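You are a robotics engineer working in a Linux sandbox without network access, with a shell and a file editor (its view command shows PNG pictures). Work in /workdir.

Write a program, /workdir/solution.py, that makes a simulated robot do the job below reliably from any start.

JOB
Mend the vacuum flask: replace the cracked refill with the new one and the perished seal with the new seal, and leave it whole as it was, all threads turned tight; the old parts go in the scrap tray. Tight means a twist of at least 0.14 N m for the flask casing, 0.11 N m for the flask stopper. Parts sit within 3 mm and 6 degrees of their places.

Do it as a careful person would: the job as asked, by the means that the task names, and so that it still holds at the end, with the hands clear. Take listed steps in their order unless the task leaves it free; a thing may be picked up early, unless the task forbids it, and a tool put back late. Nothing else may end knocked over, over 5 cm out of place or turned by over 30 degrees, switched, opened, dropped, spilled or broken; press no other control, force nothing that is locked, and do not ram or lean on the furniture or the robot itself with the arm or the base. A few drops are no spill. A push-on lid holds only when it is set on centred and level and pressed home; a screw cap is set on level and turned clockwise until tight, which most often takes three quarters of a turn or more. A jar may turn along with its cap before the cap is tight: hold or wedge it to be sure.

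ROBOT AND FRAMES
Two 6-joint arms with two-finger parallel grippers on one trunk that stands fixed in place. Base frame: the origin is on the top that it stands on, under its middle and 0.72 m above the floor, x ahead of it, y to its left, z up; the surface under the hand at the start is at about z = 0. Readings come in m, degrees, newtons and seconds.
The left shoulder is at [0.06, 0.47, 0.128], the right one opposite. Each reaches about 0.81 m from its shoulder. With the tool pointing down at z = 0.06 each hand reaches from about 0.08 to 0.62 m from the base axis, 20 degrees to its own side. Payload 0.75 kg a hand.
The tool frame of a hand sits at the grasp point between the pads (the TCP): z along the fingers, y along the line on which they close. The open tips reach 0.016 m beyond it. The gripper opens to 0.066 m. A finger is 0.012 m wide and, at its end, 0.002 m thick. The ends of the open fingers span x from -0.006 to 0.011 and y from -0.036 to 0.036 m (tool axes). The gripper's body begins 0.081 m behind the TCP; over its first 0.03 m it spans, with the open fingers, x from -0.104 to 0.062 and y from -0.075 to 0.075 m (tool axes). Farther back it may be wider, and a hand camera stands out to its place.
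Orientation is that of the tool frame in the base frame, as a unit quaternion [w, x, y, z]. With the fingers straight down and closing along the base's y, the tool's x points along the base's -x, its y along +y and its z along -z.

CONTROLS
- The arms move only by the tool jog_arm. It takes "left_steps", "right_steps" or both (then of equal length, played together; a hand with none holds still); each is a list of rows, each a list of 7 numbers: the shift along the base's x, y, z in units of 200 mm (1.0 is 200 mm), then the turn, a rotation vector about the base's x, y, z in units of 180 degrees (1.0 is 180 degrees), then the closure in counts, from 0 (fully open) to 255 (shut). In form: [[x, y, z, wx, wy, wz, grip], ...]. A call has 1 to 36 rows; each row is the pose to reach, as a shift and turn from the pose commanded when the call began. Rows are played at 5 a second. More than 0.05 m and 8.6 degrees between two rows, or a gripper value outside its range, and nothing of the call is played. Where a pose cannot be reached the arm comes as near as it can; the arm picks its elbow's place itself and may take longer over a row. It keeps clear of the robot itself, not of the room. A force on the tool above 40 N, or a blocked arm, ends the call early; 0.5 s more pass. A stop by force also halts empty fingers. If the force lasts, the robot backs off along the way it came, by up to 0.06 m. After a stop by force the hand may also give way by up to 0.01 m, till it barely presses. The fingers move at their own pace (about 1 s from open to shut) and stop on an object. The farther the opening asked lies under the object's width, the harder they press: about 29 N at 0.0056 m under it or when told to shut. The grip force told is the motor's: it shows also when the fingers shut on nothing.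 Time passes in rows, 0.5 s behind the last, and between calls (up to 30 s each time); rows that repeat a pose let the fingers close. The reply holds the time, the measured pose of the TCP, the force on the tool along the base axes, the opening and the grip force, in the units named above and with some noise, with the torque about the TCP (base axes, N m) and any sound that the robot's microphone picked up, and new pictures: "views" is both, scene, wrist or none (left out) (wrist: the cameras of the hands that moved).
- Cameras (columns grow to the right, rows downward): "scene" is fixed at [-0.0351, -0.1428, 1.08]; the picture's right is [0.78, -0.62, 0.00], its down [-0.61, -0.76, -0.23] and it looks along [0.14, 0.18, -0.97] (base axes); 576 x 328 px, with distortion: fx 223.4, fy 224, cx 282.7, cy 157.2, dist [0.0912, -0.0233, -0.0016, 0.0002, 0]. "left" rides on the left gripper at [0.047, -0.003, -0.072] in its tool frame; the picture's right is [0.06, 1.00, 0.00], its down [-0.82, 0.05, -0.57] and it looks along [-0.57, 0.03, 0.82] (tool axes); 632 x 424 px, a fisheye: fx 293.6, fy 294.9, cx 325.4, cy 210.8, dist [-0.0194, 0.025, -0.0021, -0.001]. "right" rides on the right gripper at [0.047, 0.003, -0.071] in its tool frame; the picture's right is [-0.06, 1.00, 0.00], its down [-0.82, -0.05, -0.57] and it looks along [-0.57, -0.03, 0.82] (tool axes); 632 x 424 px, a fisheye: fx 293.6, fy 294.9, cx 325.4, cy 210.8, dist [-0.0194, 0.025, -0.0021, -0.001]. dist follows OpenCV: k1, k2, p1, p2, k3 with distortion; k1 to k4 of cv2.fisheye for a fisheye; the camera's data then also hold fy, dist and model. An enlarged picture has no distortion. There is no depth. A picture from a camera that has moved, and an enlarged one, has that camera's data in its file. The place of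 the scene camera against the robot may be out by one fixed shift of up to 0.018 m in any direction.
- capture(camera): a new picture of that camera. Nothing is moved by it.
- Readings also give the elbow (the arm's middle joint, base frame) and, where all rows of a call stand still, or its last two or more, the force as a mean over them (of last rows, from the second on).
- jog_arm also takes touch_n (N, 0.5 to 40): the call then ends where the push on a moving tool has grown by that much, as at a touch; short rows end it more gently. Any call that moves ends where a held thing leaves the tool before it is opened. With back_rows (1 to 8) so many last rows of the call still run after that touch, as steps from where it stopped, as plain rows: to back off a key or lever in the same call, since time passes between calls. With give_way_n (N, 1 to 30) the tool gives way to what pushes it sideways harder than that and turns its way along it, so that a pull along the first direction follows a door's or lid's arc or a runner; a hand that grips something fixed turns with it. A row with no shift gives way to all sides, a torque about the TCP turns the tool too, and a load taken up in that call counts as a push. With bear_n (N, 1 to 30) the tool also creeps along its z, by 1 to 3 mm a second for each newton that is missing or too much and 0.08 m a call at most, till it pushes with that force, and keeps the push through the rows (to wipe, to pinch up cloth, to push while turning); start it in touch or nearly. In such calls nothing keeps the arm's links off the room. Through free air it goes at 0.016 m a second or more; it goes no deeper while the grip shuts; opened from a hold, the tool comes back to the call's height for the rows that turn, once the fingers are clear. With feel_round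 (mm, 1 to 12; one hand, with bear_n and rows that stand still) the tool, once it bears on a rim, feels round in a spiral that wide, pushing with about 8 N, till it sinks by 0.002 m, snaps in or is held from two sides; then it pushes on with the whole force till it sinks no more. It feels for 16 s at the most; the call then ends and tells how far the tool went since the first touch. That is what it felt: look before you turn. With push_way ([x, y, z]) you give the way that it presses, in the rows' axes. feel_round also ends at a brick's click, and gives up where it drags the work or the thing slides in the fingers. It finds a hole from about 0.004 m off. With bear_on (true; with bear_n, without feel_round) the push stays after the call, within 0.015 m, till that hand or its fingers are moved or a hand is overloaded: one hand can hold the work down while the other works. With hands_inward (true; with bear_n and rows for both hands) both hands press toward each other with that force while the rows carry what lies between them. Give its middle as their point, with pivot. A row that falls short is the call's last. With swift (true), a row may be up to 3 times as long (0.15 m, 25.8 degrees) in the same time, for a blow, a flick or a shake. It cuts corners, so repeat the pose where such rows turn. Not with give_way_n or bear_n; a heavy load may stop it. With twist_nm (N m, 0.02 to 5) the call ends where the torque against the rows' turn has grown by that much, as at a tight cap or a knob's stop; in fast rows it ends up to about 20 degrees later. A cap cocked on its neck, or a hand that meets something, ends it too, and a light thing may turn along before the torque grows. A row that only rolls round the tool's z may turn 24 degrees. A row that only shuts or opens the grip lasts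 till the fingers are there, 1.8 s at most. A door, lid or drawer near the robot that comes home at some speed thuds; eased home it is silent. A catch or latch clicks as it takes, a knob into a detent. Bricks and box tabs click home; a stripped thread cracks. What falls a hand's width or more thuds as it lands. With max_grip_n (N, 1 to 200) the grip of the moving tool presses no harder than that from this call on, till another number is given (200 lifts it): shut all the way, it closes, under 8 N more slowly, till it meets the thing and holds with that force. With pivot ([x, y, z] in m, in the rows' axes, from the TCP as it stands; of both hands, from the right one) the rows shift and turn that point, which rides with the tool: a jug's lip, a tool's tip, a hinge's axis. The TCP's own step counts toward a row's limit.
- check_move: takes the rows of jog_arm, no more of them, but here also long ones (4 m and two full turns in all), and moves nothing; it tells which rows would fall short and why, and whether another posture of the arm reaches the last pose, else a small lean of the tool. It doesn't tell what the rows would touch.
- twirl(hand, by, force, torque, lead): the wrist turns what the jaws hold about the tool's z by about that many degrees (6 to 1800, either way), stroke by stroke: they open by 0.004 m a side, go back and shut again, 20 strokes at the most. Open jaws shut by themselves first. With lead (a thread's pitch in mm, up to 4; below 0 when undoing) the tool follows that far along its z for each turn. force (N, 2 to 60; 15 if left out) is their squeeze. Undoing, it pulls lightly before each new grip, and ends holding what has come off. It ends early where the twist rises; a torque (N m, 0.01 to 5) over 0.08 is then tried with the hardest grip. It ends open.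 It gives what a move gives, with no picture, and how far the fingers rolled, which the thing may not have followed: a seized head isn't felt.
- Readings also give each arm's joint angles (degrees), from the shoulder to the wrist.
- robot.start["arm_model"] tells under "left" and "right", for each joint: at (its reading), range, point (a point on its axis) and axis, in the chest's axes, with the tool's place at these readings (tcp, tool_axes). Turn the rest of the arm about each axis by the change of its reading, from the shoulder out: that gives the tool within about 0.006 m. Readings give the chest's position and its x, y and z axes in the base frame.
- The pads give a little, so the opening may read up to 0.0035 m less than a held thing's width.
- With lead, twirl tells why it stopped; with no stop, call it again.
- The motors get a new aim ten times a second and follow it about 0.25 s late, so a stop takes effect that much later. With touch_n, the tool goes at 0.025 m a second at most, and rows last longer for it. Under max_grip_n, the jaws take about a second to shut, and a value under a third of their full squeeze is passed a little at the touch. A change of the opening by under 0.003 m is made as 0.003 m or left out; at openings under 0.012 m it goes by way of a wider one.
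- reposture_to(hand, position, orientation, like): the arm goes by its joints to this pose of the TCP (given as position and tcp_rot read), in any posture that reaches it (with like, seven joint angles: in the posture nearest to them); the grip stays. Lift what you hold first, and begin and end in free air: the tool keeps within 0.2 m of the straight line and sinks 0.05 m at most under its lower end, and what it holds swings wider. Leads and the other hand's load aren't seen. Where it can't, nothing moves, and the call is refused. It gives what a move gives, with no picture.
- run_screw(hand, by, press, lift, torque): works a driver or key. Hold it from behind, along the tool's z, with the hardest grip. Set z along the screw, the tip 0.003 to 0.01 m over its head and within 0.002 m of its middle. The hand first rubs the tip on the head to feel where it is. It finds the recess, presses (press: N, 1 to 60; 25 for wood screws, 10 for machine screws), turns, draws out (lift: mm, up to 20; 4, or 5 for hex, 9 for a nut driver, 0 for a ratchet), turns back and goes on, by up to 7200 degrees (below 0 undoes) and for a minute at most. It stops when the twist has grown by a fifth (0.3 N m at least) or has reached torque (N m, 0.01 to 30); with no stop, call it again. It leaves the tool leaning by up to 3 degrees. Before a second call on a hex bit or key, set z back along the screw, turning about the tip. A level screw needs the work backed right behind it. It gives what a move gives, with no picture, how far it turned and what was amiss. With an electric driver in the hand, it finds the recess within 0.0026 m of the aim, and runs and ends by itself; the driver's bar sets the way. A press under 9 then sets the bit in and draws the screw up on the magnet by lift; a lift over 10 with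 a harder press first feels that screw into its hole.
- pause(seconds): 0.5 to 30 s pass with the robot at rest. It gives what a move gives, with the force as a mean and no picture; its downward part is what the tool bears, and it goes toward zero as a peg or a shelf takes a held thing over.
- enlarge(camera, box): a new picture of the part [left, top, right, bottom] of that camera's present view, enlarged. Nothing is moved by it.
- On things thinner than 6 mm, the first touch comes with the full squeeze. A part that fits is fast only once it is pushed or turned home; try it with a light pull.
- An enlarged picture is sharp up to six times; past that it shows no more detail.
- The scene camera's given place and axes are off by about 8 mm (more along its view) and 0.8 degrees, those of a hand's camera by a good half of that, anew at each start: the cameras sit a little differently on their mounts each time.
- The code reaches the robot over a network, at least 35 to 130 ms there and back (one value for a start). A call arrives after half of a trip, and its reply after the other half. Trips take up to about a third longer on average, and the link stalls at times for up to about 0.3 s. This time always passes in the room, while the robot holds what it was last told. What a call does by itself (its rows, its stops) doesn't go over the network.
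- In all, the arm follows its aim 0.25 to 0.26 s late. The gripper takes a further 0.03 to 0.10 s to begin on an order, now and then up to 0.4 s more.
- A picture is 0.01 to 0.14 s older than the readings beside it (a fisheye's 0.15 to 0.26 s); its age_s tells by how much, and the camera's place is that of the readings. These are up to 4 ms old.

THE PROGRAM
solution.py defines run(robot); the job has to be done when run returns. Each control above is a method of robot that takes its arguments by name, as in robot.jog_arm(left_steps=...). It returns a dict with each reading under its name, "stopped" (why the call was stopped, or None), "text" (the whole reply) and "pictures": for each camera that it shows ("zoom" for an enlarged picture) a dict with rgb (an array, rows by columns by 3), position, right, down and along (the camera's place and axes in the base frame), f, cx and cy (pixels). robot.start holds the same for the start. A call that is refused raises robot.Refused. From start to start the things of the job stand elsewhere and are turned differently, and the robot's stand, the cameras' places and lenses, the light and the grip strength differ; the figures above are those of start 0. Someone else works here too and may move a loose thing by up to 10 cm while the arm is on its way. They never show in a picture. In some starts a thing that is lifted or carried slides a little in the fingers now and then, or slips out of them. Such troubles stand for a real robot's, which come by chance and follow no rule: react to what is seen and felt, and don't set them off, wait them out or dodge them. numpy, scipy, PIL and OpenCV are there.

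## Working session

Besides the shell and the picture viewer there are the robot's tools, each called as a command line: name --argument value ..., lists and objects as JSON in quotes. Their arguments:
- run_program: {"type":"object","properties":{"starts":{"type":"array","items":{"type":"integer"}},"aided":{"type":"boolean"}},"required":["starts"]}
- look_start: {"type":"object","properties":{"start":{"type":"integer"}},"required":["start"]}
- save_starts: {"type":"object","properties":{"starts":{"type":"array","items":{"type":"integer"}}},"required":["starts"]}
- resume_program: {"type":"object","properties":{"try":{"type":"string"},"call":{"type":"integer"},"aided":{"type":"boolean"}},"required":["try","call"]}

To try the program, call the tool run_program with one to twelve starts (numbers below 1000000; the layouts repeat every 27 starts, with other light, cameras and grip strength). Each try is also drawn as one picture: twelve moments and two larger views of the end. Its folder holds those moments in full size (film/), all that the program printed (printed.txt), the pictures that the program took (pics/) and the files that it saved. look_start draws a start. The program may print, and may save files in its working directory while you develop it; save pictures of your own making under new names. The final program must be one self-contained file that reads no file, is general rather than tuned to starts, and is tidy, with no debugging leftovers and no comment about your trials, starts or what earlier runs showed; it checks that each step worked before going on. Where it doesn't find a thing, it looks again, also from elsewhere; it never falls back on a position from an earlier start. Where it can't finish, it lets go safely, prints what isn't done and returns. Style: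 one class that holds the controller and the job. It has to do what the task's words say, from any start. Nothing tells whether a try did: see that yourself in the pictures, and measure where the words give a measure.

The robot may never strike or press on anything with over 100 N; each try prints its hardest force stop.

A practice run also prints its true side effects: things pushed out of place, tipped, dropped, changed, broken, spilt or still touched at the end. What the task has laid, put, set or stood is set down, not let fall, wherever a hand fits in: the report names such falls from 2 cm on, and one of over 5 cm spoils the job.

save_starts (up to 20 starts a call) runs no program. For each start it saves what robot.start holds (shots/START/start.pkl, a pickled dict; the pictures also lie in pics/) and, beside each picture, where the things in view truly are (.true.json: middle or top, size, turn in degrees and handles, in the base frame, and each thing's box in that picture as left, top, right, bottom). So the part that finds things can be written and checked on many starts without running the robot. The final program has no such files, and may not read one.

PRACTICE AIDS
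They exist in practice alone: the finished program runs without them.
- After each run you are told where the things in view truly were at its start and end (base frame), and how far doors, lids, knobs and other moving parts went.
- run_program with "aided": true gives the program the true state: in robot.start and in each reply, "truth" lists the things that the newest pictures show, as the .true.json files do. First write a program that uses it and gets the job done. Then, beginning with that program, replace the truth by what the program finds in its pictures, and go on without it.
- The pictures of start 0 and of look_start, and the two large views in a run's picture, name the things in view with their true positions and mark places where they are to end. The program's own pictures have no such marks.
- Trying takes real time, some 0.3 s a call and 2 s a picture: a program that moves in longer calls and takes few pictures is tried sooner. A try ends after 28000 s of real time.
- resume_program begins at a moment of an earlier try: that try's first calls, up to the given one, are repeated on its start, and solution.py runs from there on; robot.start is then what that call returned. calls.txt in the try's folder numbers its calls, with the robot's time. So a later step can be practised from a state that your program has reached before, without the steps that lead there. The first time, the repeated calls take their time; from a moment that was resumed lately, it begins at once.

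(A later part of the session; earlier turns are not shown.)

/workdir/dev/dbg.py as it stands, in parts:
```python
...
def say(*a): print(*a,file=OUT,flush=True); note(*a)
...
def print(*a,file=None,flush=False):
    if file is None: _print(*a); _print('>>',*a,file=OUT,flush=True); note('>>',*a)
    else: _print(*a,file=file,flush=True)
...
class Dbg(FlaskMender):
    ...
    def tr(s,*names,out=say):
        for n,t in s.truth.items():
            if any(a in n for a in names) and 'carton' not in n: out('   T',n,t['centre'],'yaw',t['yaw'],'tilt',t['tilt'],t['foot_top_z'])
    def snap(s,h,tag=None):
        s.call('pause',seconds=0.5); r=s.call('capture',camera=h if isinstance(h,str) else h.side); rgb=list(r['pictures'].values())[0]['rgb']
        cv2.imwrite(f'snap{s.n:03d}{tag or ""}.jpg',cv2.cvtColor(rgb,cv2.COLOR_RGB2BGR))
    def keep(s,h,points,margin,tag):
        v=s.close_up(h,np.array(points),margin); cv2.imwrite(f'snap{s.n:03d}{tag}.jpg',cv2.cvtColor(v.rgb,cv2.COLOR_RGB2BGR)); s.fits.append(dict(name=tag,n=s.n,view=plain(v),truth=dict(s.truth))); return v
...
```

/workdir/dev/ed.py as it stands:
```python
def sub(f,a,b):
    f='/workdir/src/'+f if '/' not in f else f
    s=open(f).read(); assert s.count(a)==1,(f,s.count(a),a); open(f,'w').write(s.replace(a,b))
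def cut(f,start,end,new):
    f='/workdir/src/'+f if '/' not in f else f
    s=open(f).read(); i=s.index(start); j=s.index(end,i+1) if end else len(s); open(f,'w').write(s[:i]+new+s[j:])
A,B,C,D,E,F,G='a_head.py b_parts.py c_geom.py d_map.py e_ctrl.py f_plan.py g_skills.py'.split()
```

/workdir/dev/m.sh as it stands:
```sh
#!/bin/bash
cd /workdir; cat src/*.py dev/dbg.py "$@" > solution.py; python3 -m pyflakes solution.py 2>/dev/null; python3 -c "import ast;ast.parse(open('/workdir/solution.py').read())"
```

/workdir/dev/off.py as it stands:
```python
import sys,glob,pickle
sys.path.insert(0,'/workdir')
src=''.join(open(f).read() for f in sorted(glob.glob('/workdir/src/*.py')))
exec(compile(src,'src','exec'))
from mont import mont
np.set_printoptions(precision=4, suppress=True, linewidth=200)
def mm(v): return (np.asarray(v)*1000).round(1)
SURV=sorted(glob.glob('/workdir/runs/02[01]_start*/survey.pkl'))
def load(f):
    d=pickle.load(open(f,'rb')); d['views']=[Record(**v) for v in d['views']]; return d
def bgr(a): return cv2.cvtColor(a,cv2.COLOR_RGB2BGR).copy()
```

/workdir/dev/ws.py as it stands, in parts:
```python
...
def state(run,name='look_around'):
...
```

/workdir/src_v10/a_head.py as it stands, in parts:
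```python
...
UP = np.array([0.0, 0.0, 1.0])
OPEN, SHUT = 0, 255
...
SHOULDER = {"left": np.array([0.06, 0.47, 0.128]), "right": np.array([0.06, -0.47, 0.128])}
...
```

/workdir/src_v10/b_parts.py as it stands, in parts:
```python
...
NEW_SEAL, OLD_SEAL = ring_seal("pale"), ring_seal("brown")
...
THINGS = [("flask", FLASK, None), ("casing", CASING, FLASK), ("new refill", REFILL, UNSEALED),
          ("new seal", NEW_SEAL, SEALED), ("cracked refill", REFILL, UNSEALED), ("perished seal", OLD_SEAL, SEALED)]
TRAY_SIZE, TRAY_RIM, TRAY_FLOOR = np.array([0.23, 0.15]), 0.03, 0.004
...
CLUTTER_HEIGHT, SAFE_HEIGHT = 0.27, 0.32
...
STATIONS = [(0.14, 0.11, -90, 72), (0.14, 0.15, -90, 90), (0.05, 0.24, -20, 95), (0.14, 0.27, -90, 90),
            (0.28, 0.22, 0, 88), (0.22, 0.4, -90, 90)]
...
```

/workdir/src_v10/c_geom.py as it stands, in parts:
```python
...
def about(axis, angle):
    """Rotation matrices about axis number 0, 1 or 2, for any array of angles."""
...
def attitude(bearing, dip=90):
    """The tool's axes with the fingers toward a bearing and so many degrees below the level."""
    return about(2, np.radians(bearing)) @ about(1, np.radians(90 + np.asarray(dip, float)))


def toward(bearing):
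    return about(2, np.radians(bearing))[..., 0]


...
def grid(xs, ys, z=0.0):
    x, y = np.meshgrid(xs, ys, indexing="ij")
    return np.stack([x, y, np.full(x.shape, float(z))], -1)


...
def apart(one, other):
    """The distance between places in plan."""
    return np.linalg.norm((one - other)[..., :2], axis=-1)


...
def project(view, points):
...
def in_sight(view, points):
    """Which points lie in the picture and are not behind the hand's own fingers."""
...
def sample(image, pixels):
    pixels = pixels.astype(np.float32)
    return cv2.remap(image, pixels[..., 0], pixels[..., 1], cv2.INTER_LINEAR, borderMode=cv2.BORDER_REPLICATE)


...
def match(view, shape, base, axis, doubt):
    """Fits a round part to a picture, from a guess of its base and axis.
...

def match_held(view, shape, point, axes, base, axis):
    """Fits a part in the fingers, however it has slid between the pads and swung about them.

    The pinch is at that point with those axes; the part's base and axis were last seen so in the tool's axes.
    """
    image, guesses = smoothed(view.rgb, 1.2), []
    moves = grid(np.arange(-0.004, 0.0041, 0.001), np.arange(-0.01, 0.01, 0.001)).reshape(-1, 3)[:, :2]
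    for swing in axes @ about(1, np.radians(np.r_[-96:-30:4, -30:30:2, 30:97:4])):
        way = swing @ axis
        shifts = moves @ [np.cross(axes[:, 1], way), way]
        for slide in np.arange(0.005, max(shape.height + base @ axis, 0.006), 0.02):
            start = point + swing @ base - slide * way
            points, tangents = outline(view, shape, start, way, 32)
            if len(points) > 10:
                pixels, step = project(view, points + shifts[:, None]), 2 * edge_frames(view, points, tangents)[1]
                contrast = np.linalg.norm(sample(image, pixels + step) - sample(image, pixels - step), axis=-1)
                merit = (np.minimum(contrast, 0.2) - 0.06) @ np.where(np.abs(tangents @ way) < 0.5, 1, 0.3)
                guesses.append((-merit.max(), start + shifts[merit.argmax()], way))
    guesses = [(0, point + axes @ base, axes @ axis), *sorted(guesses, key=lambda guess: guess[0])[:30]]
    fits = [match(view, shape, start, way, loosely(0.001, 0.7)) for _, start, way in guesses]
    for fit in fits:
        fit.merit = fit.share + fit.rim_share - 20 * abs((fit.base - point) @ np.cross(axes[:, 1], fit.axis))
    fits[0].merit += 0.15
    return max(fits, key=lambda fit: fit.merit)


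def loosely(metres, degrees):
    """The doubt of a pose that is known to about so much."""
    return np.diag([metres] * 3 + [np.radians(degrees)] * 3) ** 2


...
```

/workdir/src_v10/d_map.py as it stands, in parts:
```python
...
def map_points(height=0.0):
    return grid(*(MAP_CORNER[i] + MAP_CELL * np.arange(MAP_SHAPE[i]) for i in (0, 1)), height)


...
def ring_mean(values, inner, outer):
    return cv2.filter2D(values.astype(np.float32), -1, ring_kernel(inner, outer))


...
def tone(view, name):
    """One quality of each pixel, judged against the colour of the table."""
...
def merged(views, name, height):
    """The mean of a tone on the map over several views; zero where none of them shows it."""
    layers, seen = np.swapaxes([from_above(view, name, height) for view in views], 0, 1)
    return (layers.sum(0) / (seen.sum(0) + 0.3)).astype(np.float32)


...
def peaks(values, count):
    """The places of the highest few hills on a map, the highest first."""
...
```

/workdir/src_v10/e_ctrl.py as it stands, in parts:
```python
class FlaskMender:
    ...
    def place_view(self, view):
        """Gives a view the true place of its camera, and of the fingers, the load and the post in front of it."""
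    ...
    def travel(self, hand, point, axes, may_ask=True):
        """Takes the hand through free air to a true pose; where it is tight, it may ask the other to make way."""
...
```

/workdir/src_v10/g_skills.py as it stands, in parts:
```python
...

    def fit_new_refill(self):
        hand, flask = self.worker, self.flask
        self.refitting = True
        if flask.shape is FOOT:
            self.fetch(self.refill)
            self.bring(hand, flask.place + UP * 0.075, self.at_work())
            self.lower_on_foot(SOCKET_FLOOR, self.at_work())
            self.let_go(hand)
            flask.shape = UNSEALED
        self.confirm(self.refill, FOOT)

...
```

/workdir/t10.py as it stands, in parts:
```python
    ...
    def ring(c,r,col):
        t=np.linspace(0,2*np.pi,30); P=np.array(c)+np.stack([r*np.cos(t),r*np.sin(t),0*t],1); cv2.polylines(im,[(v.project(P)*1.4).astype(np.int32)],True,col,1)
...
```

View /tmp/a.png

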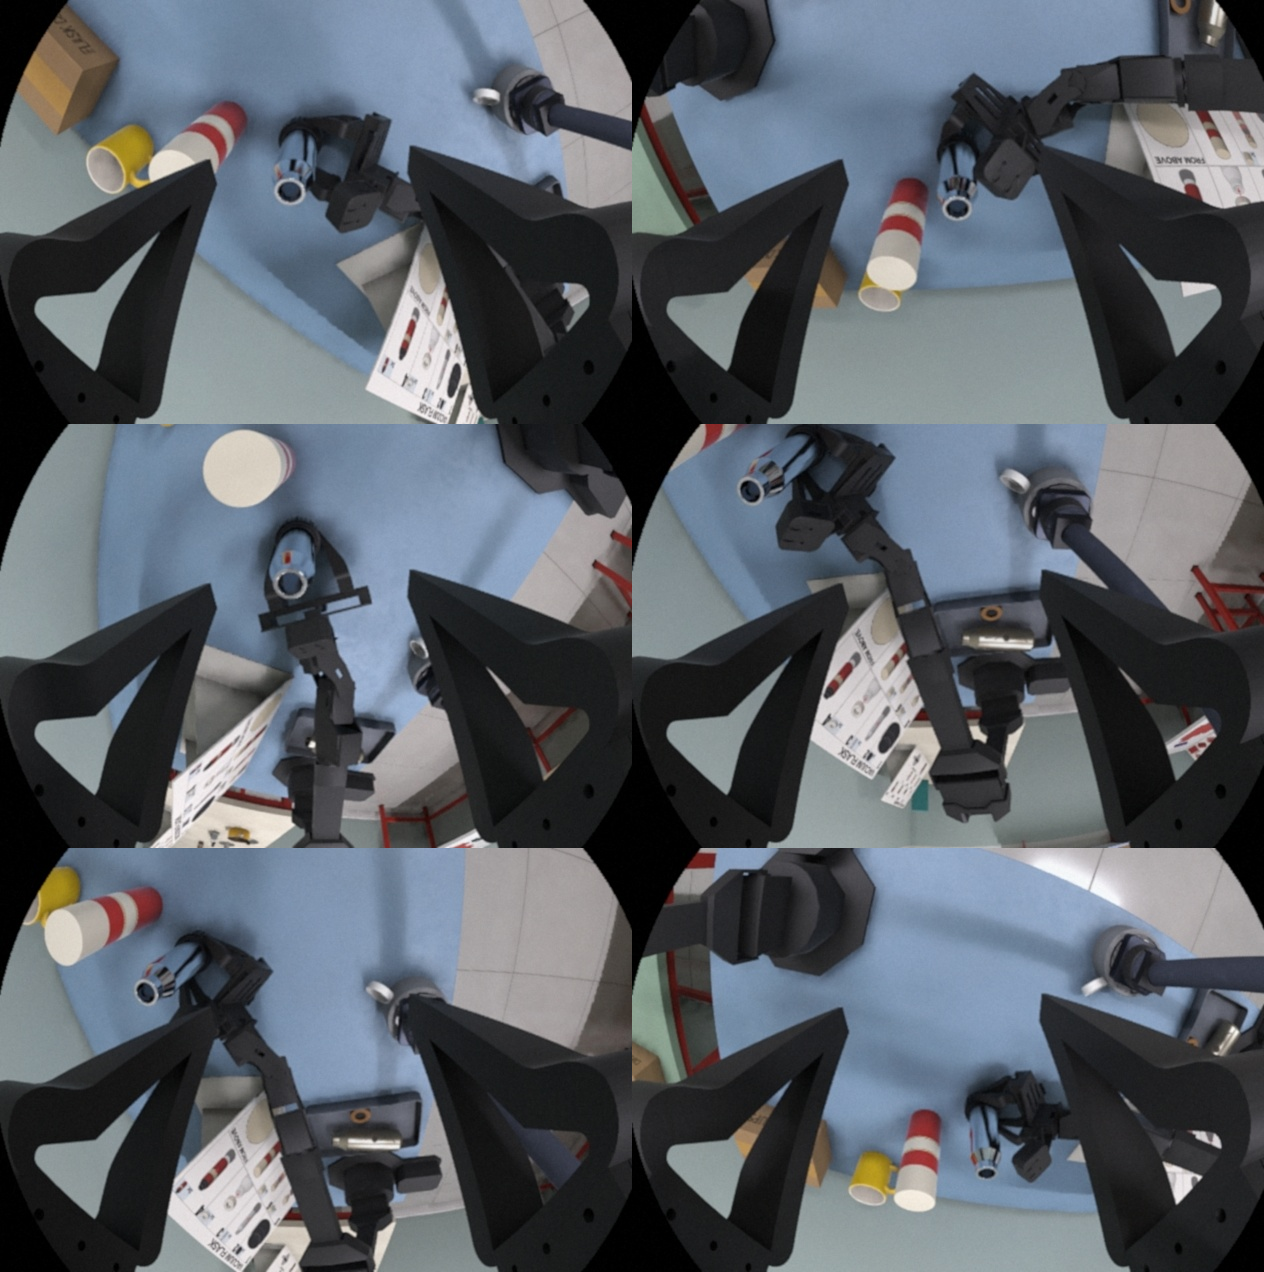

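```bash
cd /workdir; cat dev/ws.py | head -40; cat dev/x24.py | head -40; grep -l "Looking for the new seal\|Looking for the perished" runs/0[5-7]*/out.txt; grep -H "left the tool" runs/0[3-7]*/out.txt | grep '!!' | cut -c1-130
```

```text
from off import *
import glob,sys
def state(run,name='look_around'):
    d=pickle.load(open(glob.glob(f'/workdir/runs/{run}/state_{name}.pkl')[0],'rb'))
    s=FlaskMender.__new__(FlaskMender); vars(s).update(d)
    SH=dict(FLASK=FLASK,CASING=CASING,REFILL=REFILL,NEW_SEAL=NEW_SEAL,OLD_SEAL=OLD_SEAL,SEALED=SEALED,UNSEALED=UNSEALED,FOOT=FOOT)
    for h in s.hands:
        h.errors=s.belief[h.slots[0]:h.slots[-1]+1]
        if h.load: h.load.shape=SH[h.load.shape.key]
    for t in s.things: t.place=s.belief[t.slots[0]:t.slots[-1]+1]; t.shape=SH[t.shape.key]
    s.q={h.side:s.solve(h,np.array([0.22,0.4*(1 if h.side=='left' else -1),SAFE_HEIGHT]),attitude(-90*(1 if h.side=='left' else -1))) for h in s.hands}
    s.joints=lambda h:s.q[h.side]; s.random=np.random.default_rng(0)
    return s
def draw(s,marks=()):
    im=np.zeros(MAP_SHAPE+(3,),np.uint8); im[s.off_table>0]=(90,60,40); im[s.bare]=(200,150,100); im[s.clutter==0]=(0,0,200)
    pts=map_points(); im[np.abs(gap_to_tray(s.tray,pts))<0.003]=0; im[apart(pts,SHAFT_FOOT)<POST_RADIUS]=60
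    for sh in SHOULDER.values(): im[apart(pts,sh)<0.105]=60
    for t in s.things:
        if t.standing: im[apart(pts,t.place)<t.shape.radius]=255
    for m in marks: im[np.abs(apart(pts,m)-0.03)<0.002]=(0,255,0)
    return im[::-1,::-1].copy()
if __name__=='__main__':
    ims=[]
    for run in sys.argv[1:]:
        s=state(run); w=s.choose_work_spot(); print(run,mm(w.spot),w.bearing.round(),round(w.risk,2)); ims.append(draw(s,[w.spot]))
        spots=s.free_spots(s.flask); spots=spots[(spots[:,0]>0.08)&(s.reach_of(s.worker, spots) < 0.55) & (s.reach_of(s.holder, spots) < 0.8)]
        offsets=np.arange(-52.5,53,7.5); bearings=bearing_of(spots - SHOULDER[s.holder.side])[:, None] + offsets
        rs=[s.risk(*pose,ignore=s.things,others=[]) for pose in s.poses_at_work(spots[:,None],bearings)]
        tot=rs[0].max(0)+rs[1].max(0)
        for k in np.argsort(tot.min(1))[:4]:
            j=tot[k].argmin(); print('  ',mm(spots[k]),offsets[j],rs[0][:,k,j].round(1),rs[1][:,k,j].round(1))
    cv2.imwrite('/workdir/v/m.png',np.hstack(ims))
def recolour(s,view):
    points = map_points()[s.bare][::7]; points = points[in_sight(view, points)]
    view.table_colour = usual_colour([view], points[np.argsort(apart(points, view.eye))[:1500]])
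from ws import *
ims=[]
for run in ['063_start20','063_start405','065_start425']:
    st=state(run,'scrap_old_refill'); L=pickle.load(open(f'/workdir/runs/{run}/log.pkl','rb'))
    fs=[f for f in L['fits'] if f['name']=='over' and f['n']<=st.n][-4:]; views=[]
    for f in fs:
        v=Record(**f['view']); v.hand=st.holder; views.append(st.place_view(v))
    T=np.array(st.truth['cracked refill']['centre']); print(run,T,st.truth['cracked refill'])
    st.debug_peak=lambda t,p,m:print('peak',mm(p-T)[:2],round(float(m),2))
    st.debug_fallen=lambda t,fits:print([(mm(f.middle-T)[:2].round().tolist(),round(f.share,2),round(bearing_of(f.axis))) for f in fits])
    st.locate_fallen(st.old_refill,views,0.1)
runs/053_start14/out.txt
runs/058_start14/out.txt
runs/058_start20/out.txt
runs/058_start24/out.txt
runs/058_start9/out.txt
runs/065_start411/out.txt
runs/071_start420/out.txt
runs/073_start433/out.txt
runs/073_start437/out.txt
runs/030_start27/out.txt:   !! [207] jog_arm ['stopped in row 2 (right hand): the held thing left the tool; the commanded pose is 
runs/031_start27/out.txt:   !! [207] jog_arm ['stopped in row 2 (right hand): the held thing left the tool; the commanded pose is 
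runs/043_start2/out.txt:   !! [397] jog_arm ['stopped in row 12 (left hand): the held thing left the tool; the commanded pose is n
runs/044_start11/out.txt:   !! [259] jog_arm ['stopped in row 3 (right hand): the held thing left the tool; the commanded pose is 
runs/046_start14/out.txt:   !! [111] jog_arm ['stopped in row 1 (left hand): the held thing left the tool; the commanded pose is n
runs/046_start14/out.txt:   !! [623] jog_arm ['heard: thud', 'stopped in row 3 (right hand): the held thing left the tool; the com
runs/058_start14/out.txt:   !! [479] jog_arm ['stopped in row 1 (right hand): the held thing left the tool; the commanded pose is 
runs/073_start435/out.txt:   !! [574] jog_arm ['heard: thud', 'stopped in row 9 (right hand): the held thing left the tool; the co
runs/073_start437/out.txt:   !! [559] jog_arm ['heard: thud', 'stopped in row 36 (right hand): the held thing left the tool; the c
```

```bash
cd /workdir; cat dev/off.py; cat > dev/x30.py <<'E'
from ws import *
import time
def fit_ring(views, shape, near):
    """The pose, on the table near a place, in which the views show the most of a ring's colour on it."""
    tilts, bearings = np.radians([(0, 0)] + [(tilt, turn) for tilt in (30, 50, 70, 90) for turn in range(0, 360, 15)]).T
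    axes = about(2, bearings) @ about(1, tilts)
    heights = shape.radius * np.sin(tilts) + shape.height / 2 * np.cos(tilts)
    middles = near + grid(*[np.arange(-0.018, 0.0181, 0.003)] * 2).reshape(-1, 1, 3) + np.outer(heights, UP)
    body = np.vstack([0.0165 * toward(np.arange(0, 360, 30)) + z * UP for z in (-0.004, 0.004)])
    points = (middles[:, :, None] + body @ np.swapaxes(axes, 1, 2)).reshape(-1, len(body), 3)
    shown = [view for view in views if in_sight(view, near + 0.02 * UP + 2 * body).all()]
    merits = sum(sample(tone(view, shape.marks[0][0]), project(view, points)).mean(1) for view in shown)/len(shown)
    merits=merits.reshape(-1,len(tilts))
    i,k=np.unravel_index(merits.argmax(),merits.shape)
    return len(shown),mm(middles[i,k]),np.degrees([tilts[k],bearings[k]]).round(),merits.max().round(2),merits[:,0].max().round(2)
for run,st_name in [('073_start437','fit_new_refill'),('073_start433','fit_new_refill'),('065_start411','fit_new_refill'),('071_start420','fit_new_refill')]:
    try: st=state(run,st_name)
    except Exception as e: print(run,e); continue
    L=pickle.load(open(f'/workdir/runs/{run}/log.pkl','rb'))
    fs=[f for f in L['fits'] if f['name']=='over']
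    groups=[[fs[0]]]
    for f in fs[1:]:
        if f['n']-groups[-1][-1]['n']<6: groups[-1].append(f)
        else: groups.append([f])
    for g in groups:
      for cnt in sorted({3,len(g)}):
        views=[]
        for f in g[:cnt]:
            v=Record(**f['view']); v.hand=[h for h in st.hands if h.side==v.hand][0]; views.append(st.place_view(v))
        for thing,tn in ((st.seal,'new seal'),(st.old_seal,'perished seal')):
            T=g[-1]['truth'].get(tn)
            t0=time.time()
            val=merged(views,thing.shape.marks[0][0],0.016); blob=ring_mean(val,0,0.02)-ring_mean(val,0.035,0.05)
            pts=map_points(); reach=np.min([apart(pts,sh) for sh in SHOULDER.values()],0)
            ok=(st.off_table>0.01)&(reach>0.11)&(reach<0.6)&(st.clutter>0.01)
            print(run,g[0]['n'],cnt,tn,T and (T['centre'],T['tilt'],T['yaw']))
            for place,merit in peaks(blob*ok,3):
                if merit>0.1:
                    try: print('    ',mm(place),round(float(merit),2),fit_ring(views,thing.shape,place))
                    except Exception as e: print('    ',mm(place),round(float(merit),2),'x')
E
cd dev; PYTHONPATH=. python3 x30.py 2>&1 | cut -c1-170
```

```text
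import sys,glob,pickle
sys.path.insert(0,'/workdir')
src=''.join(open(f).read() for f in sorted(glob.glob('/workdir/src/*.py')))
exec(compile(src,'src','exec'))
from mont import mont
np.set_printoptions(precision=4, suppress=True, linewidth=200)
def mm(v): return (np.asarray(v)*1000).round(1)
SURV=sorted(glob.glob('/workdir/runs/02[01]_start*/survey.pkl'))
def load(f):
    d=pickle.load(open(f,'rb')); d['views']=[Record(**v) for v in d['views']]; return d
def bgr(a): return cv2.cvtColor(a,cv2.COLOR_RGB2BGR).copy()
Traceback (most recent call last):
  File "/workdir/dev/x30.py", line 1, in <module>
    from ws import *
  File "/workdir/dev/ws.py", line 1, in <module>
    from off import *
  File "/workdir/dev/off.py", line 4, in <module>
    exec(compile(src,'src','exec'))
    ~~~~^^^^^^^^^^^^^^^^^^^^^^^^^^^
  File "src", line 11, in <module>
    def bgr(a): return cv2.cvtColor(a,cv2.COLOR_RGB2BGR).copy()
    ^^^^^^^^^^
ModuleNotFoundError: No module named 'cv2'
```

```bash
cd /workdir/dev; python3 x30.py 2>&1 | cut -c1-170
```

```text
073_start437 335 1 new seal ([0.048, -0.095, 0.006], 0, 92.0)
     [ -42.5 -347.5    0. ] 0.43 x
     [   7.5 -335.     0. ] 0.31 x
     [ 187.5 -212.5    0. ] 0.23 x
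073_start437 335 1 perished seal ([0.321, -0.12, 0.184], 0, -110.0)
     [330.  -62.5   0. ] 0.59 x
     [280. -65.   0.] 0.35 x
     [252.5 -20.    0. ] 0.2 x
073_start437 335 3 new seal ([0.048, -0.095, 0.006], 0, 92.0)
     [ -42.5 -347.5    0. ] 0.43 x
     [   7.5 -335.     0. ] 0.31 x
     [ 187.5 -212.5    0. ] 0.23 x
073_start437 335 3 perished seal ([0.321, -0.12, 0.184], 0, -110.0)
     [330.  -62.5   0. ] 0.59 x
     [280. -65.   0.] 0.35 x
     [252.5 -20.    0. ] 0.2 x
073_start437 388 3 new seal ([0.048, -0.095, 0.006], 0, 92.0)
     [ 55. -90.   0.] 0.42 (2, array([ 52., -96.,   6.]), array([0., 0.]), np.float32(0.8), np.float32(0.8))
     [442.5 112.5   0. ] 0.3 (3, array([460.5, 127.5,  21.3]), array([ 70., 255.]), np.float32(0.98), np.float32(0.95))
     [512.5 320.    0. ] 0.28 x
073_start437 388 3 perished seal ([0.051, -0.193, 0.006], 0, -148.0)
     [  60.  -182.5    0. ] 0.47 (2, array([  57. , -191.5,    6. ]), array([0., 0.]), np.float32(0.63), np.float32(0.63))
     [502.5 162.5   0. ] 0.42 (2, array([499.5, 159.5,  21.3]), array([70., 60.]), np.float32(0.78), np.float32(0.65))
     [442.5 180.    0. ] 0.4 (2, array([460.5, 168. ,  21.3]), array([ 70., 255.]), np.float32(0.5), np.float32(0.5))
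073_start437 388 4 new seal ([0.048, -0.095, 0.006], 0, 92.0)
     [ 55. -90.   0.] 0.42 (3, array([ 52., -99.,   6.]), array([0., 0.]), np.float32(0.73), np.float32(0.73))
     [ 430. -295.    0.] 0.32 x
     [ 20. 295.   0.] 0.32 (2, array([ 26. , 295. ,  20.5]), array([90., 75.]), np.float32(0.65), np.float32(0.32))
073_start437 388 4 perished seal ([0.051, -0.193, 0.006], 0, -148.0)
     [ 407.5 -240.     0. ] 0.61 x
     [ 387.5 -192.5    0. ] 0.59 x
     [  60. -180.    0.] 0.52 (3, array([  57., -192.,    6.]), array([0., 0.]), np.float32(0.59), np.float32(0.59))
073_start437 450 3 new seal ([0.048, -0.095, 0.006], 0, 92.0)
     [ 55. -90.   0.] 0.42 (2, array([ 52., -96.,   6.]), array([0., 0.]), np.float32(0.81), np.float32(0.81))
     [445. 115.   0.] 0.31 (3, array([463. , 124. ,  21.3]), array([70., 60.]), np.float32(0.99), np.float32(0.96))
     [515.  322.5   0. ] 0.27 x
073_start437 450 3 perished seal ([0.084, 0.229, 0.01], 0, -148.0)
     [ 90.  232.5   0. ] 0.48 (1, array([ 93. , 232.5,   6. ]), array([0., 0.]), np.float32(0.97), np.float32(0.97))
     [502.5 162.5   0. ] 0.45 (2, array([499.5, 159.5,  21.3]), array([70., 60.]), np.float32(0.78), np.float32(0.63))
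     [442.5 180.    0. ] 0.35 (2, array([460.5, 168. ,  21.3]), array([ 70., 255.]), np.float32(0.51), np.float32(0.5))
073_start437 450 4 new seal ([0.048, -0.095, 0.006], 0, 92.0)
     [ 55. -90.   0.] 0.44 (3, array([ 52., -96.,   6.]), array([0., 0.]), np.float32(0.74), np.float32(0.74))
     [ 20.  302.5   0. ] 0.34 (2, array([ 23. , 305.5,  20.5]), array([90., 90.]), np.float32(0.69), np.float32(0.36))
     [ 430.  -297.5    0. ] 0.32 x
073_start437 450 4 perished seal ([0.084, 0.229, 0.01], 0, -148.0)
     [ 407.5 -240.     0. ] 0.57 x
     [ 387.5 -192.5    0. ] 0.56 x
     [ 90.  232.5   0. ] 0.49 (2, array([ 90. , 232.5,   6. ]), array([0., 0.]), np.float32(0.87), np.float32(0.87))
073_start437 565 3 new seal ([0.058, -0.033, 0.02], 123, -73.0)
     [ 417.5 -210.     0. ] 0.31 (2, array([ 408.5, -213. ,   21.3]), array([70., 30.]), np.float32(0.55), np.float32(0.49))
     [-60. 115.   0.] 0.27 x
     [ 460.  -182.5    0. ] 0.25 (2, array([ 442. , -200.5,   15.4]), array([ 30., 315.]), np.float32(0.68), np.float32(0.64))
073_start437 565 3 perished seal ([0.084, 0.229, 0.01], 0, -148.0)
     [ 385.  -197.5    0. ] 0.46 (3, array([ 385. , -197.5,   21.3]), array([70.,  0.]), np.float32(0.65), np.float32(0.55))
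     [ 450.  -227.5    0. ] 0.3 (2, array([ 432. , -212.5,   21.3]), array([70., 30.]), np.float32(0.67), np.float32(0.54))
     [ 575.  -397.5    0. ] 0.18 (1, array([ 593. , -415.5,   21.3]), array([70., 30.]), np.float32(0.8), np.float32(0.71))
073_start437 565 9 new seal ([0.058, -0.033, 0.02], 123, -73.0)
     [ 77.5 325.    0. ] 0.51 (5, array([ 74.5, 328. ,  15.4]), array([30., 75.]), np.float32(0.8), np.float32(0.64))
     [ 15.  337.5   0. ] 0.5 (5, array([ 15. , 340.5,  15.4]), array([30., 75.]), np.float32(0.76), np.float32(0.58))
     [-60. 115.   0.] 0.3 x
073_start437 565 9 perished seal ([0.084, 0.229, 0.01], 0, -148.0)
     [ 387.5 -200.     0. ] 0.67 (6, array([ 384.5, -200. ,   21.3]), array([70.,  0.]), np.float32(0.8), np.float32(0.69))
     [ 85.  232.5   0. ] 0.43 (5, array([ 85. , 235.5,  15.4]), array([ 30., 105.]), np.float32(0.49), np.float32(0.44))
     [ 495.  -512.5    0. ] 0.18 x
073_start433 359 3 new seal ([-0.005, -0.322, 0.006], 0, 68.0)
     [   2.5 -310.     0. ] 0.5 (2, array([  -0.5, -322. ,    6. ]), array([0., 0.]), np.float32(0.74), np.float32(0.74))
     [ 492.5 -105.     0. ] 0.39 (1, array([ 486.5, -102. ,   19.6]), array([50.,  0.]), np.float32(1.0), np.float32(1.0))
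     [ 205.  -302.5    0. ] 0.38 (2, array([ 199. , -296.5,   19.6]), array([ 50., 315.]), np.float32(0.49), np.float32(0.44))
073_start433 359 3 perished seal ([0.006, -0.142, 0.006], 0, -15.0)
     [ 222.5 -350.     0. ] 0.69 (2, array([ 204.5, -356. ,   19.6]), array([ 50., 330.]), np.float32(1.0), np.float32(1.0))
     [ 202.5 -230.     0. ] 0.67 (2, array([ 187.5, -242. ,   20.5]), array([90.,  0.]), np.float32(1.0), np.float32(1.0))
     [  15.  -127.5    0. ] 0.46 (1, array([  12. , -136.5,    6. ]), array([0., 0.]), np.float32(0.72), np.float32(0.72))
073_start433 359 4 new seal ([-0.005, -0.322, 0.006], 0, 68.0)
     [   2.5 -310.     0. ] 0.52 (3, array([  -0.5, -325. ,    6. ]), array([0., 0.]), np.float32(0.71), np.float32(0.71))
     [ 492.5 -105.     0. ] 0.39 (1, array([ 486.5, -102. ,   19.6]), array([50.,  0.]), np.float32(1.0), np.float32(1.0))
     [ 75. 180.   0.] 0.35 (3, array([ 75. , 183. ,  20.5]), array([90., 90.]), np.float32(0.66), np.float32(0.4))
073_start433 359 4 perished seal ([0.006, -0.142, 0.006], 0, -15.0)
     [ 202.5 -217.5    0. ] 0.7 (3, array([ 187.5, -235.5,   20.5]), array([90.,  0.]), np.float32(1.0), np.float32(1.0))
     [ 220. -360.    0.] 0.6 (3, array([ 214. , -372. ,   15.4]), array([ 30., 285.]), np.float32(0.97), np.float32(0.82))
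     [ 205.  -267.5    0. ] 0.55 (3, array([ 196. , -252.5,   19.6]), array([ 50., 330.]), np.float32(1.0), np.float32(1.0))
073_start433 413 3 new seal ([-0.005, -0.322, 0.006], 0, 68.0)
     [   2.5 -310.     0. ] 0.5 (2, array([   2.5, -304. ,   19.6]), array([ 50., 255.]), np.float32(0.72), np.float32(0.71))
     [ 490. -105.    0.] 0.39 (1, array([ 490. , -105. ,   15.4]), array([30., 15.]), np.float32(1.0), np.float32(1.0))
     [ 205.  -302.5    0. ] 0.38 (2, array([ 199. , -299.5,   19.6]), array([ 50., 315.]), np.float32(0.48), np.float32(0.44))
073_start433 413 3 perished seal ([0.112, 0.234, 0.01], 0, 6.0)
     [ 222.5 -352.5    0. ] 0.69 (2, array([ 204.5, -364.5,   15.4]), array([ 30., 345.]), np.float32(1.0), np.float32(1.0))
     [ 202.5 -230.     0. ] 0.67 (2, array([ 187.5, -242. ,   21.3]), array([70.,  0.]), np.float32(1.0), np.float32(1.0))
     [115. 240.   0.] 0.49 (1, array([118., 240.,   6.]), array([0., 0.]), np.float32(1.0), np.float32(1.0))
073_start433 413 4 new seal ([-0.005, -0.322, 0.006], 0, 68.0)
     [   2.5 -310.     0. ] 0.52 (3, array([   2.5, -304. ,   19.6]), array([ 50., 255.]), np.float32(0.71), np.float32(0.7))
     [ 490. -105.    0.] 0.39 (1, array([ 490. , -105. ,   15.4]), array([30., 15.]), np.float32(1.0), np.float32(1.0))
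     [ 535.  -127.5    0. ] 0.36 (1, array([ 517. , -127.5,   21.3]), array([ 70., 240.]), np.float32(1.0), np.float32(1.0))
073_start433 413 4 perished seal ([0.112, 0.234, 0.01], 0, 6.0)
     [ 200.  -217.5    0. ] 0.7 (3, array([ 188. , -235.5,   20.5]), array([90.,  0.]), np.float32(1.0), np.float32(1.0))
     [ 222.5 -362.5    0. ] 0.63 (3, array([ 216.5, -371.5,   15.4]), array([ 30., 285.]), np.float32(0.99), np.float32(0.85))
     [ 205.  -267.5    0. ] 0.57 (3, array([ 196. , -252.5,   19.6]), array([ 50., 330.]), np.float32(1.0), np.float32(1.0))
073_start433 498 2 new seal ([0.043, -0.295, 0.006], 0, 68.0)
     [ 77.5 210.    0. ] 0.64 x
     [  47.5 -295.     0. ] 0.44 (2, array([  47.5, -295. ,    6. ]), array([0., 0.]), np.float32(0.98), np.float32(0.98))
     [ 457.5 -110.     0. ] 0.38 (1, array([ 439.5, -128. ,    6. ]), array([0., 0.]), np.float32(1.0), np.float32(1.0))
073_start433 498 2 perished seal ([0.112, 0.234, 0.01], 0, 6.0)
     [ 200. -250.    0.] 0.7 (1, array([ 182. , -262. ,   19.6]), array([50., 30.]), np.float32(1.0), np.float32(1.0))
     [ 277.5 -207.5    0. ] 0.67 (1, array([ 262.5, -213.5,   19.6]), array([50., 15.]), np.float32(1.0), np.float32(1.0))
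     [ 567.5 -320.     0. ] 0.16 x
073_start433 498 3 new seal ([0.043, -0.295, 0.006], 0, 68.0)
     [ 77.5 210.    0. ] 0.64 x
     [  47.5 -295.     0. ] 0.44 (2, array([  47.5, -295. ,    6. ]), array([0., 0.]), np.float32(0.98), np.float32(0.98))
     [ 457.5 -110.     0. ] 0.38 (1, array([ 439.5, -128. ,    6. ]), array([0., 0.]), np.float32(1.0), np.float32(1.0))
073_start433 498 3 perished seal ([0.112, 0.234, 0.01], 0, 6.0)
     [ 200. -250.    0.] 0.7 (1, array([ 182. , -262. ,   19.6]), array([50., 30.]), np.float32(1.0), np.float32(1.0))
     [ 277.5 -207.5    0. ] 0.67 (1, array([ 262.5, -213.5,   19.6]), array([50., 15.]), np.float32(1.0), np.float32(1.0))
     [ 567.5 -320.     0. ] 0.16 x
065_start411 381 3 new seal ([0.097, -0.217, 0.006], 0, -154.0)
     [ 187.5 -510.     0. ] 0.46 (2, array([ 199.5, -528. ,   19.6]), array([ 50., 270.]), np.float32(0.96), np.float32(0.76))
     [  92.5 -207.5    0. ] 0.45 (2, array([  89.5, -216.5,    6. ]), array([0., 0.]), np.float32(0.69), np.float32(0.69))
     [ 172.5 -310.     0. ] 0.36 (2, array([ 169.5, -307. ,   19.6]), array([ 50., 300.]), np.float32(0.47), np.float32(0.42))
065_start411 381 3 perished seal ([0.32, -0.292, 0.006], 0, 70.0)
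     [ 187.5 -360.     0. ] 0.71 (2, array([ 172.5, -357. ,   19.6]), array([ 50., 315.]), np.float32(1.0), np.float32(1.0))
     [ 177.5 -240.     0. ] 0.68 (2, array([ 162.5, -246. ,   20.5]), array([90.,  0.]), np.float32(1.0), np.float32(1.0))
     [ 307.5 -275.     0. ] 0.54 (1, array([ 307.5, -275. ,   15.4]), array([ 30., 285.]), np.float32(0.63), np.float32(0.62))
065_start411 381 4 new seal ([0.097, -0.217, 0.006], 0, -154.0)
     [  92.5 -207.5    0. ] 0.49 (3, array([  89.5, -216.5,    6. ]), array([0., 0.]), np.float32(0.68), np.float32(0.68))
     [ 187.5 -510.     0. ] 0.46 (3, array([ 184.5, -528. ,   19.6]), array([ 50., 285.]), np.float32(0.87), np.float32(0.74))
     [  7.5 290.    0. ] 0.42 (2, array([ 10.5, 290. ,  20.5]), array([ 90., 255.]), np.float32(0.86), np.float32(0.44))
065_start411 381 4 perished seal ([0.32, -0.292, 0.006], 0, 70.0)
     [ 177.5 -235.     0. ] 0.7 (3, array([ 162.5, -247. ,   20.5]), array([90.,  0.]), np.float32(1.0), np.float32(1.0))
     [ 187.5 -370.     0. ] 0.61 (3, array([ 181.5, -376. ,   15.4]), array([ 30., 285.]), np.float32(0.94), np.float32(0.82))
     [ 307.5 -275.     0. ] 0.58 (2, array([ 307.5, -275. ,   15.4]), array([ 30., 285.]), np.float32(0.65), np.float32(0.57))
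065_start411 398 3 new seal ([0.097, -0.217, 0.006], 0, -154.0)
     [  90.  -222.5    0. ] 0.39 (1, array([  90. , -222.5,   15.4]), array([ 30., 285.]), np.float32(1.0), np.float32(1.0))
     [ 105.  -137.5    0. ] 0.36 (1, array([ 123. , -155.5,   19.6]), array([ 50., 150.]), np.float32(1.0), np.float32(1.0))
     [-117.5 -380.     0. ] 0.28 x
065_start411 398 3 perished seal ([0.249, -0.295, 0.006], 0, 70.0)
     [ 242.5 -295.     0. ] 0.48 (3, array([ 242.5, -295. ,    6. ]), array([0., 0.]), np.float32(0.91), np.float32(0.91))
     [ 182.5 -265.     0. ] 0.28 (3, array([ 185.5, -265. ,   21.3]), array([ 70., 165.]), np.float32(0.42), np.float32(0.36))
     [ 152.5 -215.     0. ] 0.23 (1, array([ 170.5, -233. ,    6. ]), array([0., 0.]), np.float32(0.19), np.float32(0.19))
065_start411 478 3 new seal ([0.097, -0.217, 0.006], 0, -154.0)
     [  92.5 -207.5    0. ] 0.44 (2, array([  89.5, -216.5,    6. ]), array([0., 0.]), np.float32(0.67), np.float32(0.67))
     [ 187.5 -502.5    0. ] 0.41 (2, array([ 202.5, -520.5,   19.6]), array([ 50., 270.]), np.float32(0.97), np.float32(0.72))
     [ 175. -310.    0.] 0.37 (2, array([ 172. , -310. ,   15.4]), array([ 30., 300.]), np.float32(0.48), np.float32(0.44))
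065_start411 478 3 perished seal ([0.119, 0.029, 0.021], 133, 21.0)
     [ 187.5 -360.     0. ] 0.73 (2, array([ 175.5, -372. ,   15.4]), array([ 30., 270.]), np.float32(1.0), np.float32(1.0))
     [ 177.5 -240.     0. ] 0.68 (2, array([ 162.5, -246. ,   20.5]), array([90.,  0.]), np.float32(1.0), np.float32(1.0))
     [432.5  62.5   0. ] 0.5 (3, array([429.5,  62.5,  21.3]), array([70., 45.]), np.float32(0.66), np.float32(0.55))
065_start411 478 4 new seal ([0.097, -0.217, 0.006], 0, -154.0)
     [  92.5 -205.     0. ] 0.48 (3, array([  89.5, -217. ,    6. ]), array([0., 0.]), np.float32(0.67), np.float32(0.67))
     [ 10.  292.5   0. ] 0.42 (2, array([ 10. , 292.5,  20.5]), array([90., 75.]), np.float32(0.87), np.float32(0.45))
     [ 187.5 -502.5    0. ] 0.41 (3, array([ 190.5, -520.5,   19.6]), array([ 50., 285.]), np.float32(0.88), np.float32(0.71))
065_start411 478 4 perished seal ([0.119, 0.029, 0.021], 133, 21.0)
     [ 177.5 -235.     0. ] 0.7 (3, array([ 162.5, -247. ,   20.5]), array([90.,  0.]), np.float32(1.0), np.float32(1.0))
     [ 190.  -367.5    0. ] 0.63 (3, array([ 181. , -376.5,   15.4]), array([ 30., 285.]), np.float32(0.96), np.float32(0.82))
     [ -32.5 -132.5    0. ] 0.5 x
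065_start411 648 1 new seal ([0.097, -0.217, 0.006], 0, -154.0)
     [222.5 -30.    0. ] 0.21 x
     [ 235.  -107.5    0. ] 0.17 (1, array([ 244. , -110.5,   20.5]), array([90.,  0.]), np.float32(0.54), np.float32(0.49))
     [-62.5 220.    0. ] 0.14 x
065_start411 648 1 perished seal ([0.119, 0.029, 0.021], 133, 21.0)
     [-27.5 180.    0. ] 0.18 x
     [-80.  142.5   0. ] 0.17 x
065_start411 648 3 new seal ([0.097, -0.217, 0.006], 0, -154.0)
     [222.5 -30.    0. ] 0.21 x
     [ 235.  -107.5    0. ] 0.17 (1, array([ 244. , -110.5,   20.5]), array([90.,  0.]), np.float32(0.54), np.float32(0.49))
     [-62.5 220.    0. ] 0.14 x
065_start411 648 3 perished seal ([0.119, 0.029, 0.021], 133, 21.0)
     [-27.5 180.    0. ] 0.18 x
     [-80.  142.5   0. ] 0.17 x
071_start420 492 3 new seal ([0.002, -0.289, 0.006], 0, -177.0)
     [  0. 275.   0.] 0.46 (1, array([  3. , 275. ,  15.4]), array([ 30., 105.]), np.float32(0.61), np.float32(0.46))
     [-60. 135.   0.] 0.34 x
     [-60.  -92.5   0. ] 0.3 x
071_start420 492 3 perished seal ([0.08, 0.185, 0.01], 0, 73.0)
     [ 597.5 -437.5    0. ] 0.3 (1, array([ 579.5, -431.5,   21.3]), array([70., 45.]), np.float32(1.0), np.float32(1.0))
     [ 570. -505.    0.] 0.2 (1, array([ 588. , -523. ,   21.3]), array([70., 30.]), np.float32(0.74), np.float32(0.65))
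     [ 522.5 -357.5    0. ] 0.14 (1, array([ 525.5, -369.5,   19.6]), array([ 50., 345.]), np.float32(1.0), np.float32(0.87))
071_start420 580 3 new seal ([-0.416, -0.195, -0.714], 0, -126.0)
     [ 320. -175.    0.] 0.31 (1, array([ 335. , -193. ,   19.6]), array([ 50., 345.]), np.float32(0.82), np.float32(0.65))
     [ 230.  -172.5    0. ] 0.27 (3, array([ 230. , -172.5,   21.3]), array([ 70., 300.]), np.float32(0.69), np.float32(0.6))
     [325. 360.   0.] 0.25 (1, array([343. , 375. ,  21.3]), array([ 70., 150.]), np.float32(0.85), np.float32(0.4))
071_start420 580 3 perished seal ([0.08, 0.185, 0.01], 0, 73.0)
     [ 80. 185.   0.] 0.46 (1, array([ 80., 194.,   6.]), array([0., 0.]), np.float32(0.67), np.float32(0.67))
     [ 190.  -197.5    0. ] 0.35 (3, array([ 193. , -194.5,   19.6]), array([ 50., 315.]), np.float32(0.47), np.float32(0.46))
     [ 250. -210.    0.] 0.26 (2, array([ 241. , -201. ,   19.6]), array([ 50., 345.]), np.float32(0.56), np.float32(0.42))
071_start420 580 13 new seal ([-0.416, -0.195, -0.714], 0, -126.0)
     [ 35. 270.   0.] 0.5 (6, array([ 26. , 273. ,  15.4]), array([30., 90.]), np.float32(0.68), np.float32(0.49))
     [387.5 437.5   0. ] 0.37 (6, array([405.5, 455.5,  21.3]), array([ 70., 150.]), np.float32(0.94), np.float32(0.85))
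     [450.  452.5   0. ] 0.37 (5, array([444. , 443.5,  19.6]), array([50.,  0.]), np.float32(0.96), np.float32(0.94))
071_start420 580 13 perished seal ([0.08, 0.185, 0.01], 0, 73.0)
     [ 82.5 185.    0. ] 0.45 (6, array([ 82.5, 188. ,  15.4]), array([30., 60.]), np.float32(0.5), np.float32(0.5))
     [ 197.5 -210.     0. ] 0.27 (9, array([ 191.5, -213. ,   21.3]), array([70., 45.]), np.float32(0.48), np.float32(0.47))
     [ 562.5 -512.5    0. ] 0.2 x
071_start420 622 3 new seal ([-0.416, -0.195, -0.714], 0, -126.0)
     [ 320.  -172.5    0. ] 0.3 (1, array([ 338. , -187.5,   19.6]), array([ 50., 330.]), np.float32(0.81), np.float32(0.63))
     [ 230.  -167.5    0. ] 0.26 (3, array([ 233. , -176.5,   21.3]), array([ 70., 285.]), np.float32(0.68), np.float32(0.61))
     [-60. 150.   0.] 0.24 x
071_start420 622 3 perished seal ([0.08, 0.185, 0.01], 0, 73.0)
     [ 80. 185.   0.] 0.48 (1, array([ 80. , 179. ,  21.3]), array([70., 90.]), np.float32(0.7), np.float32(0.69))
     [ 190.  -197.5    0. ] 0.35 (3, array([ 193. , -191.5,   19.6]), array([ 50., 315.]), np.float32(0.47), np.float32(0.46))
     [ 540. -340.    0.] 0.27 x
071_start420 622 13 new seal ([-0.416, -0.195, -0.714], 0, -126.0)
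     [ 35. 270.   0.] 0.49 (6, array([ 23. , 273. ,  15.4]), array([30., 90.]), np.float32(0.66), np.float32(0.47))
     [452.5 455.    0. ] 0.38 (5, array([449.5, 458. ,  15.4]), array([30., 15.]), np.float32(0.96), np.float32(0.94))
     [390. 440.   0.] 0.37 (6, array([405. , 458. ,  21.3]), array([ 70., 150.]), np.float32(0.95), np.float32(0.86))
071_start420 622 13 perished seal ([0.08, 0.185, 0.01], 0, 73.0)
     [ 82.5 185.    0. ] 0.45 (6, array([ 82.5, 188. ,  15.4]), array([30., 60.]), np.float32(0.51), np.float32(0.5))
     [ 197.5 -210.     0. ] 0.27 (9, array([ 191.5, -213. ,   21.3]), array([70., 45.]), np.float32(0.48), np.float32(0.46))
     [ 565. -510.    0.] 0.2 x
071_start420 664 3 new seal ([-0.416, -0.195, -0.714], 0, -126.0)
     [ 320.  -172.5    0. ] 0.3 (1, array([ 338. , -187.5,   19.6]), array([ 50., 330.]), np.float32(0.81), np.float32(0.65))
     [ 230. -170.    0.] 0.26 (3, array([ 230. , -173. ,   21.3]), array([ 70., 300.]), np.float32(0.68), np.float32(0.6))
     [325. 360.   0.] 0.24 (1, array([343. , 375. ,  21.3]), array([ 70., 150.]), np.float32(0.85), np.float32(0.39))
071_start420 664 3 perished seal ([0.08, 0.185, 0.01], 0, 73.0)
     [ 80.  182.5   0. ] 0.48 (1, array([ 80. , 176.5,  19.6]), array([50., 90.]), np.float32(0.7), np.float32(0.68))
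     [ 187.5 -197.5    0. ] 0.35 (3, array([ 181.5, -200.5,   21.3]), array([70., 15.]), np.float32(0.47), np.float32(0.46))
     [ 540. -340.    0.] 0.34 x
071_start420 664 13 new seal ([-0.416, -0.195, -0.714], 0, -126.0)
     [ 27.5 267.5   0. ] 0.49 (7, array([ 24.5, 270.5,  15.4]), array([30., 90.]), np.float32(0.66), np.float32(0.47))
     [392.5 442.5   0. ] 0.38 (6, array([407.5, 460.5,  21.3]), array([ 70., 150.]), np.float32(0.95), np.float32(0.85))
     [452.5 450.    0. ] 0.37 (5, array([443.5, 447. ,  19.6]), array([50.,  0.]), np.float32(0.96), np.float32(0.95))
071_start420 664 13 perished seal ([0.08, 0.185, 0.01], 0, 73.0)
     [ 82.5 185.    0. ] 0.45 (6, array([ 82.5, 188. ,  15.4]), array([30., 60.]), np.float32(0.51), np.float32(0.5))
     [ 197.5 -210.     0. ] 0.26 (9, array([ 191.5, -213. ,   21.3]), array([70., 45.]), np.float32(0.48), np.float32(0.46))
     [ 562.5 -512.5    0. ] 0.21 x
```

```bash
cd /workdir/dev; cat > /tmp/e.py <<'E'
from ed import *
sub(C,'''def match_held(''','''def match_propped(view, shape, middle):
    """Fits a ring that rests on the table about there, flat or at any tilt."""
    fits = []
    for dip, bearing in [(-90, 0)] + [(dip, bearing) for dip in (-55, -30, -5) for bearing in range(0, 360, 30)]:
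        axis = attitude(bearing, dip)[:, 2]
        found = match(view, shape, middle - axis * shape.height / 2, axis, loosely(0.009, 10))
        ray = found.base + found.axis * shape.height / 2 - view.eye
        height = shape.radius * np.hypot(*found.axis[:2]) + shape.height / 2 * abs(found.axis[2])
        depth = (height - view.eye[2]) / ray[2]
        fits.append(Record(middle=view.eye + ray * depth, axis=found.axis * np.sign(found.axis[2]),
                           share=found.share - 2 * abs(depth - 1)))
    return max(fits, key=lambda fit: fit.share)


def match_held(''')
E
python3 - <<'E'
import sys; sys.path.insert(0,'/workdir/dev'); exec(open('/tmp/e.py').read())
E
cat > t_437.py <<'E'
def main(s):
    s.load('073_start437','fit_new_refill'); s.n=589; h=s.worker; h.closure=OPEN; s.snap(h)
    P=np.array([0.065,-0.0125,0.02])
    for x,y,b,d in STATIONS[:4]:
        s.travel(h,np.array([x,-y,SAFE_HEIGHT]),attitude(-b,d)); v=s.keep(h,[P],0.05,'ring')
        t=time.time(); f=match_propped(v,NEW_SEAL,P); say(s.n,mm(f.middle),f.axis.round(2),round(f.share,2),round(time.time()-t,1)); s.tr('new seal')
E
cd ..; dev/m.sh dev/t_437.py
```

```text
(no output)
```

resume_program --try "073_start437" --call 589 --aided true

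```text
start 437: the program ran to its end; ended at 821 s after 14 calls; force stops 0; side effects: vac foot is still touched; vac seal is still touched; picture: runs/075_start437/film.png
truly, at the start (base frame, m): flask foot middle [0.074, -0.225, 0.018], turned -75.0 degrees; new refill middle [0.187, -0.148, 0.073], turned 171.0 degrees; new seal middle [0.048, -0.095, 0.006], turned 92.0 degrees; flask casing middle [0.074, -0.225, 0.103], turned -75.0 degrees; flask cup middle [0.074, -0.225, 0.179], turned -75.0 degrees; scrap tray top [0.072, 0.266, 0.004], turned -84.0 degrees; leaflet middle [0.331, 0.335, 0.133], turned -91.0 degrees; carton of flask cups middle [0.54, -0.5, 0.045], turned -85.0 degrees; mug middle [0.55, -0.27, 0.048], turned 110.0 degrees; scrap tray middle [0.072, 0.266, 0.015], turned -84.0 degrees
truly, at the end (base frame, m): flask foot middle [0.322, -0.118, 0.018], turned -110.0 degrees; new refill middle [0.322, -0.118, 0.085], turned -137.0 degrees; new seal middle [0.057, -0.035, 0.019], turned -79.0 degrees; flask casing middle [0.396, -0.205, 0.079], turned -165.0 degrees; flask cup middle [0.396, -0.205, 0.155], turned -165.0 degrees; cracked refill middle [0.071, 0.293, 0.028], turned -98.0 degrees; perished seal middle [0.084, 0.229, 0.01], turned -148.0 degrees; scrap tray top [0.072, 0.266, 0.004], turned -84.0 degrees; mug middle [0.55, -0.27, 0.048], turned 110.0 degrees; carton of flask cups middle [0.54, -0.5, 0.045], turned -85.0 degrees; leaflet middle [0.331, 0.335, 0.133], turned -91.0 degrees; scrap tray middle [0.072, 0.266, 0.015], turned -84.0 degrees
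```

```bash
cd /workdir; cat runs/075_start437/out.txt | cut -c1-200; python3 -c "
import cv2,glob,numpy as np
ims=[cv2.resize(cv2.imread(f),(400,400)) for f in sorted(glob.glob('runs/075_start437/snap*ring.jpg'))]
cv2.imwrite('/tmp/a.png',np.hstack(ims))"
```

```text
   ~~ [590] new seal moved [0.048, -0.095, 0.006] [0.058, -0.033, 0.02] tilt 123
594 [ 61.4 -30.6  21.3] [-0.45 -0.87  0.19] 0.52 2.4
   T new seal [0.057, -0.034, 0.02] yaw -75.0 tilt 124 [-0.008, 0.047]
597 [ 60.4 -30.7  21.2] [-0.45 -0.87  0.18] 0.58 2.3
   T new seal [0.057, -0.034, 0.02] yaw -77.0 tilt 126 [-0.008, 0.047]
600 [43.3 -1.8 21.1] [-0.35  0.83  0.44] 0.33 0.6
   T new seal [0.057, -0.035, 0.019] yaw -79.0 tilt 127 [-0.007, 0.046]
603 [ 60.2 -32.3  21.3] [0.5  0.85 0.18] 0.55 2.0
   T new seal [0.057, -0.035, 0.019] yaw -79.0 tilt 127 [-0.007, 0.046]
|  | calls 603 t 820.9
```

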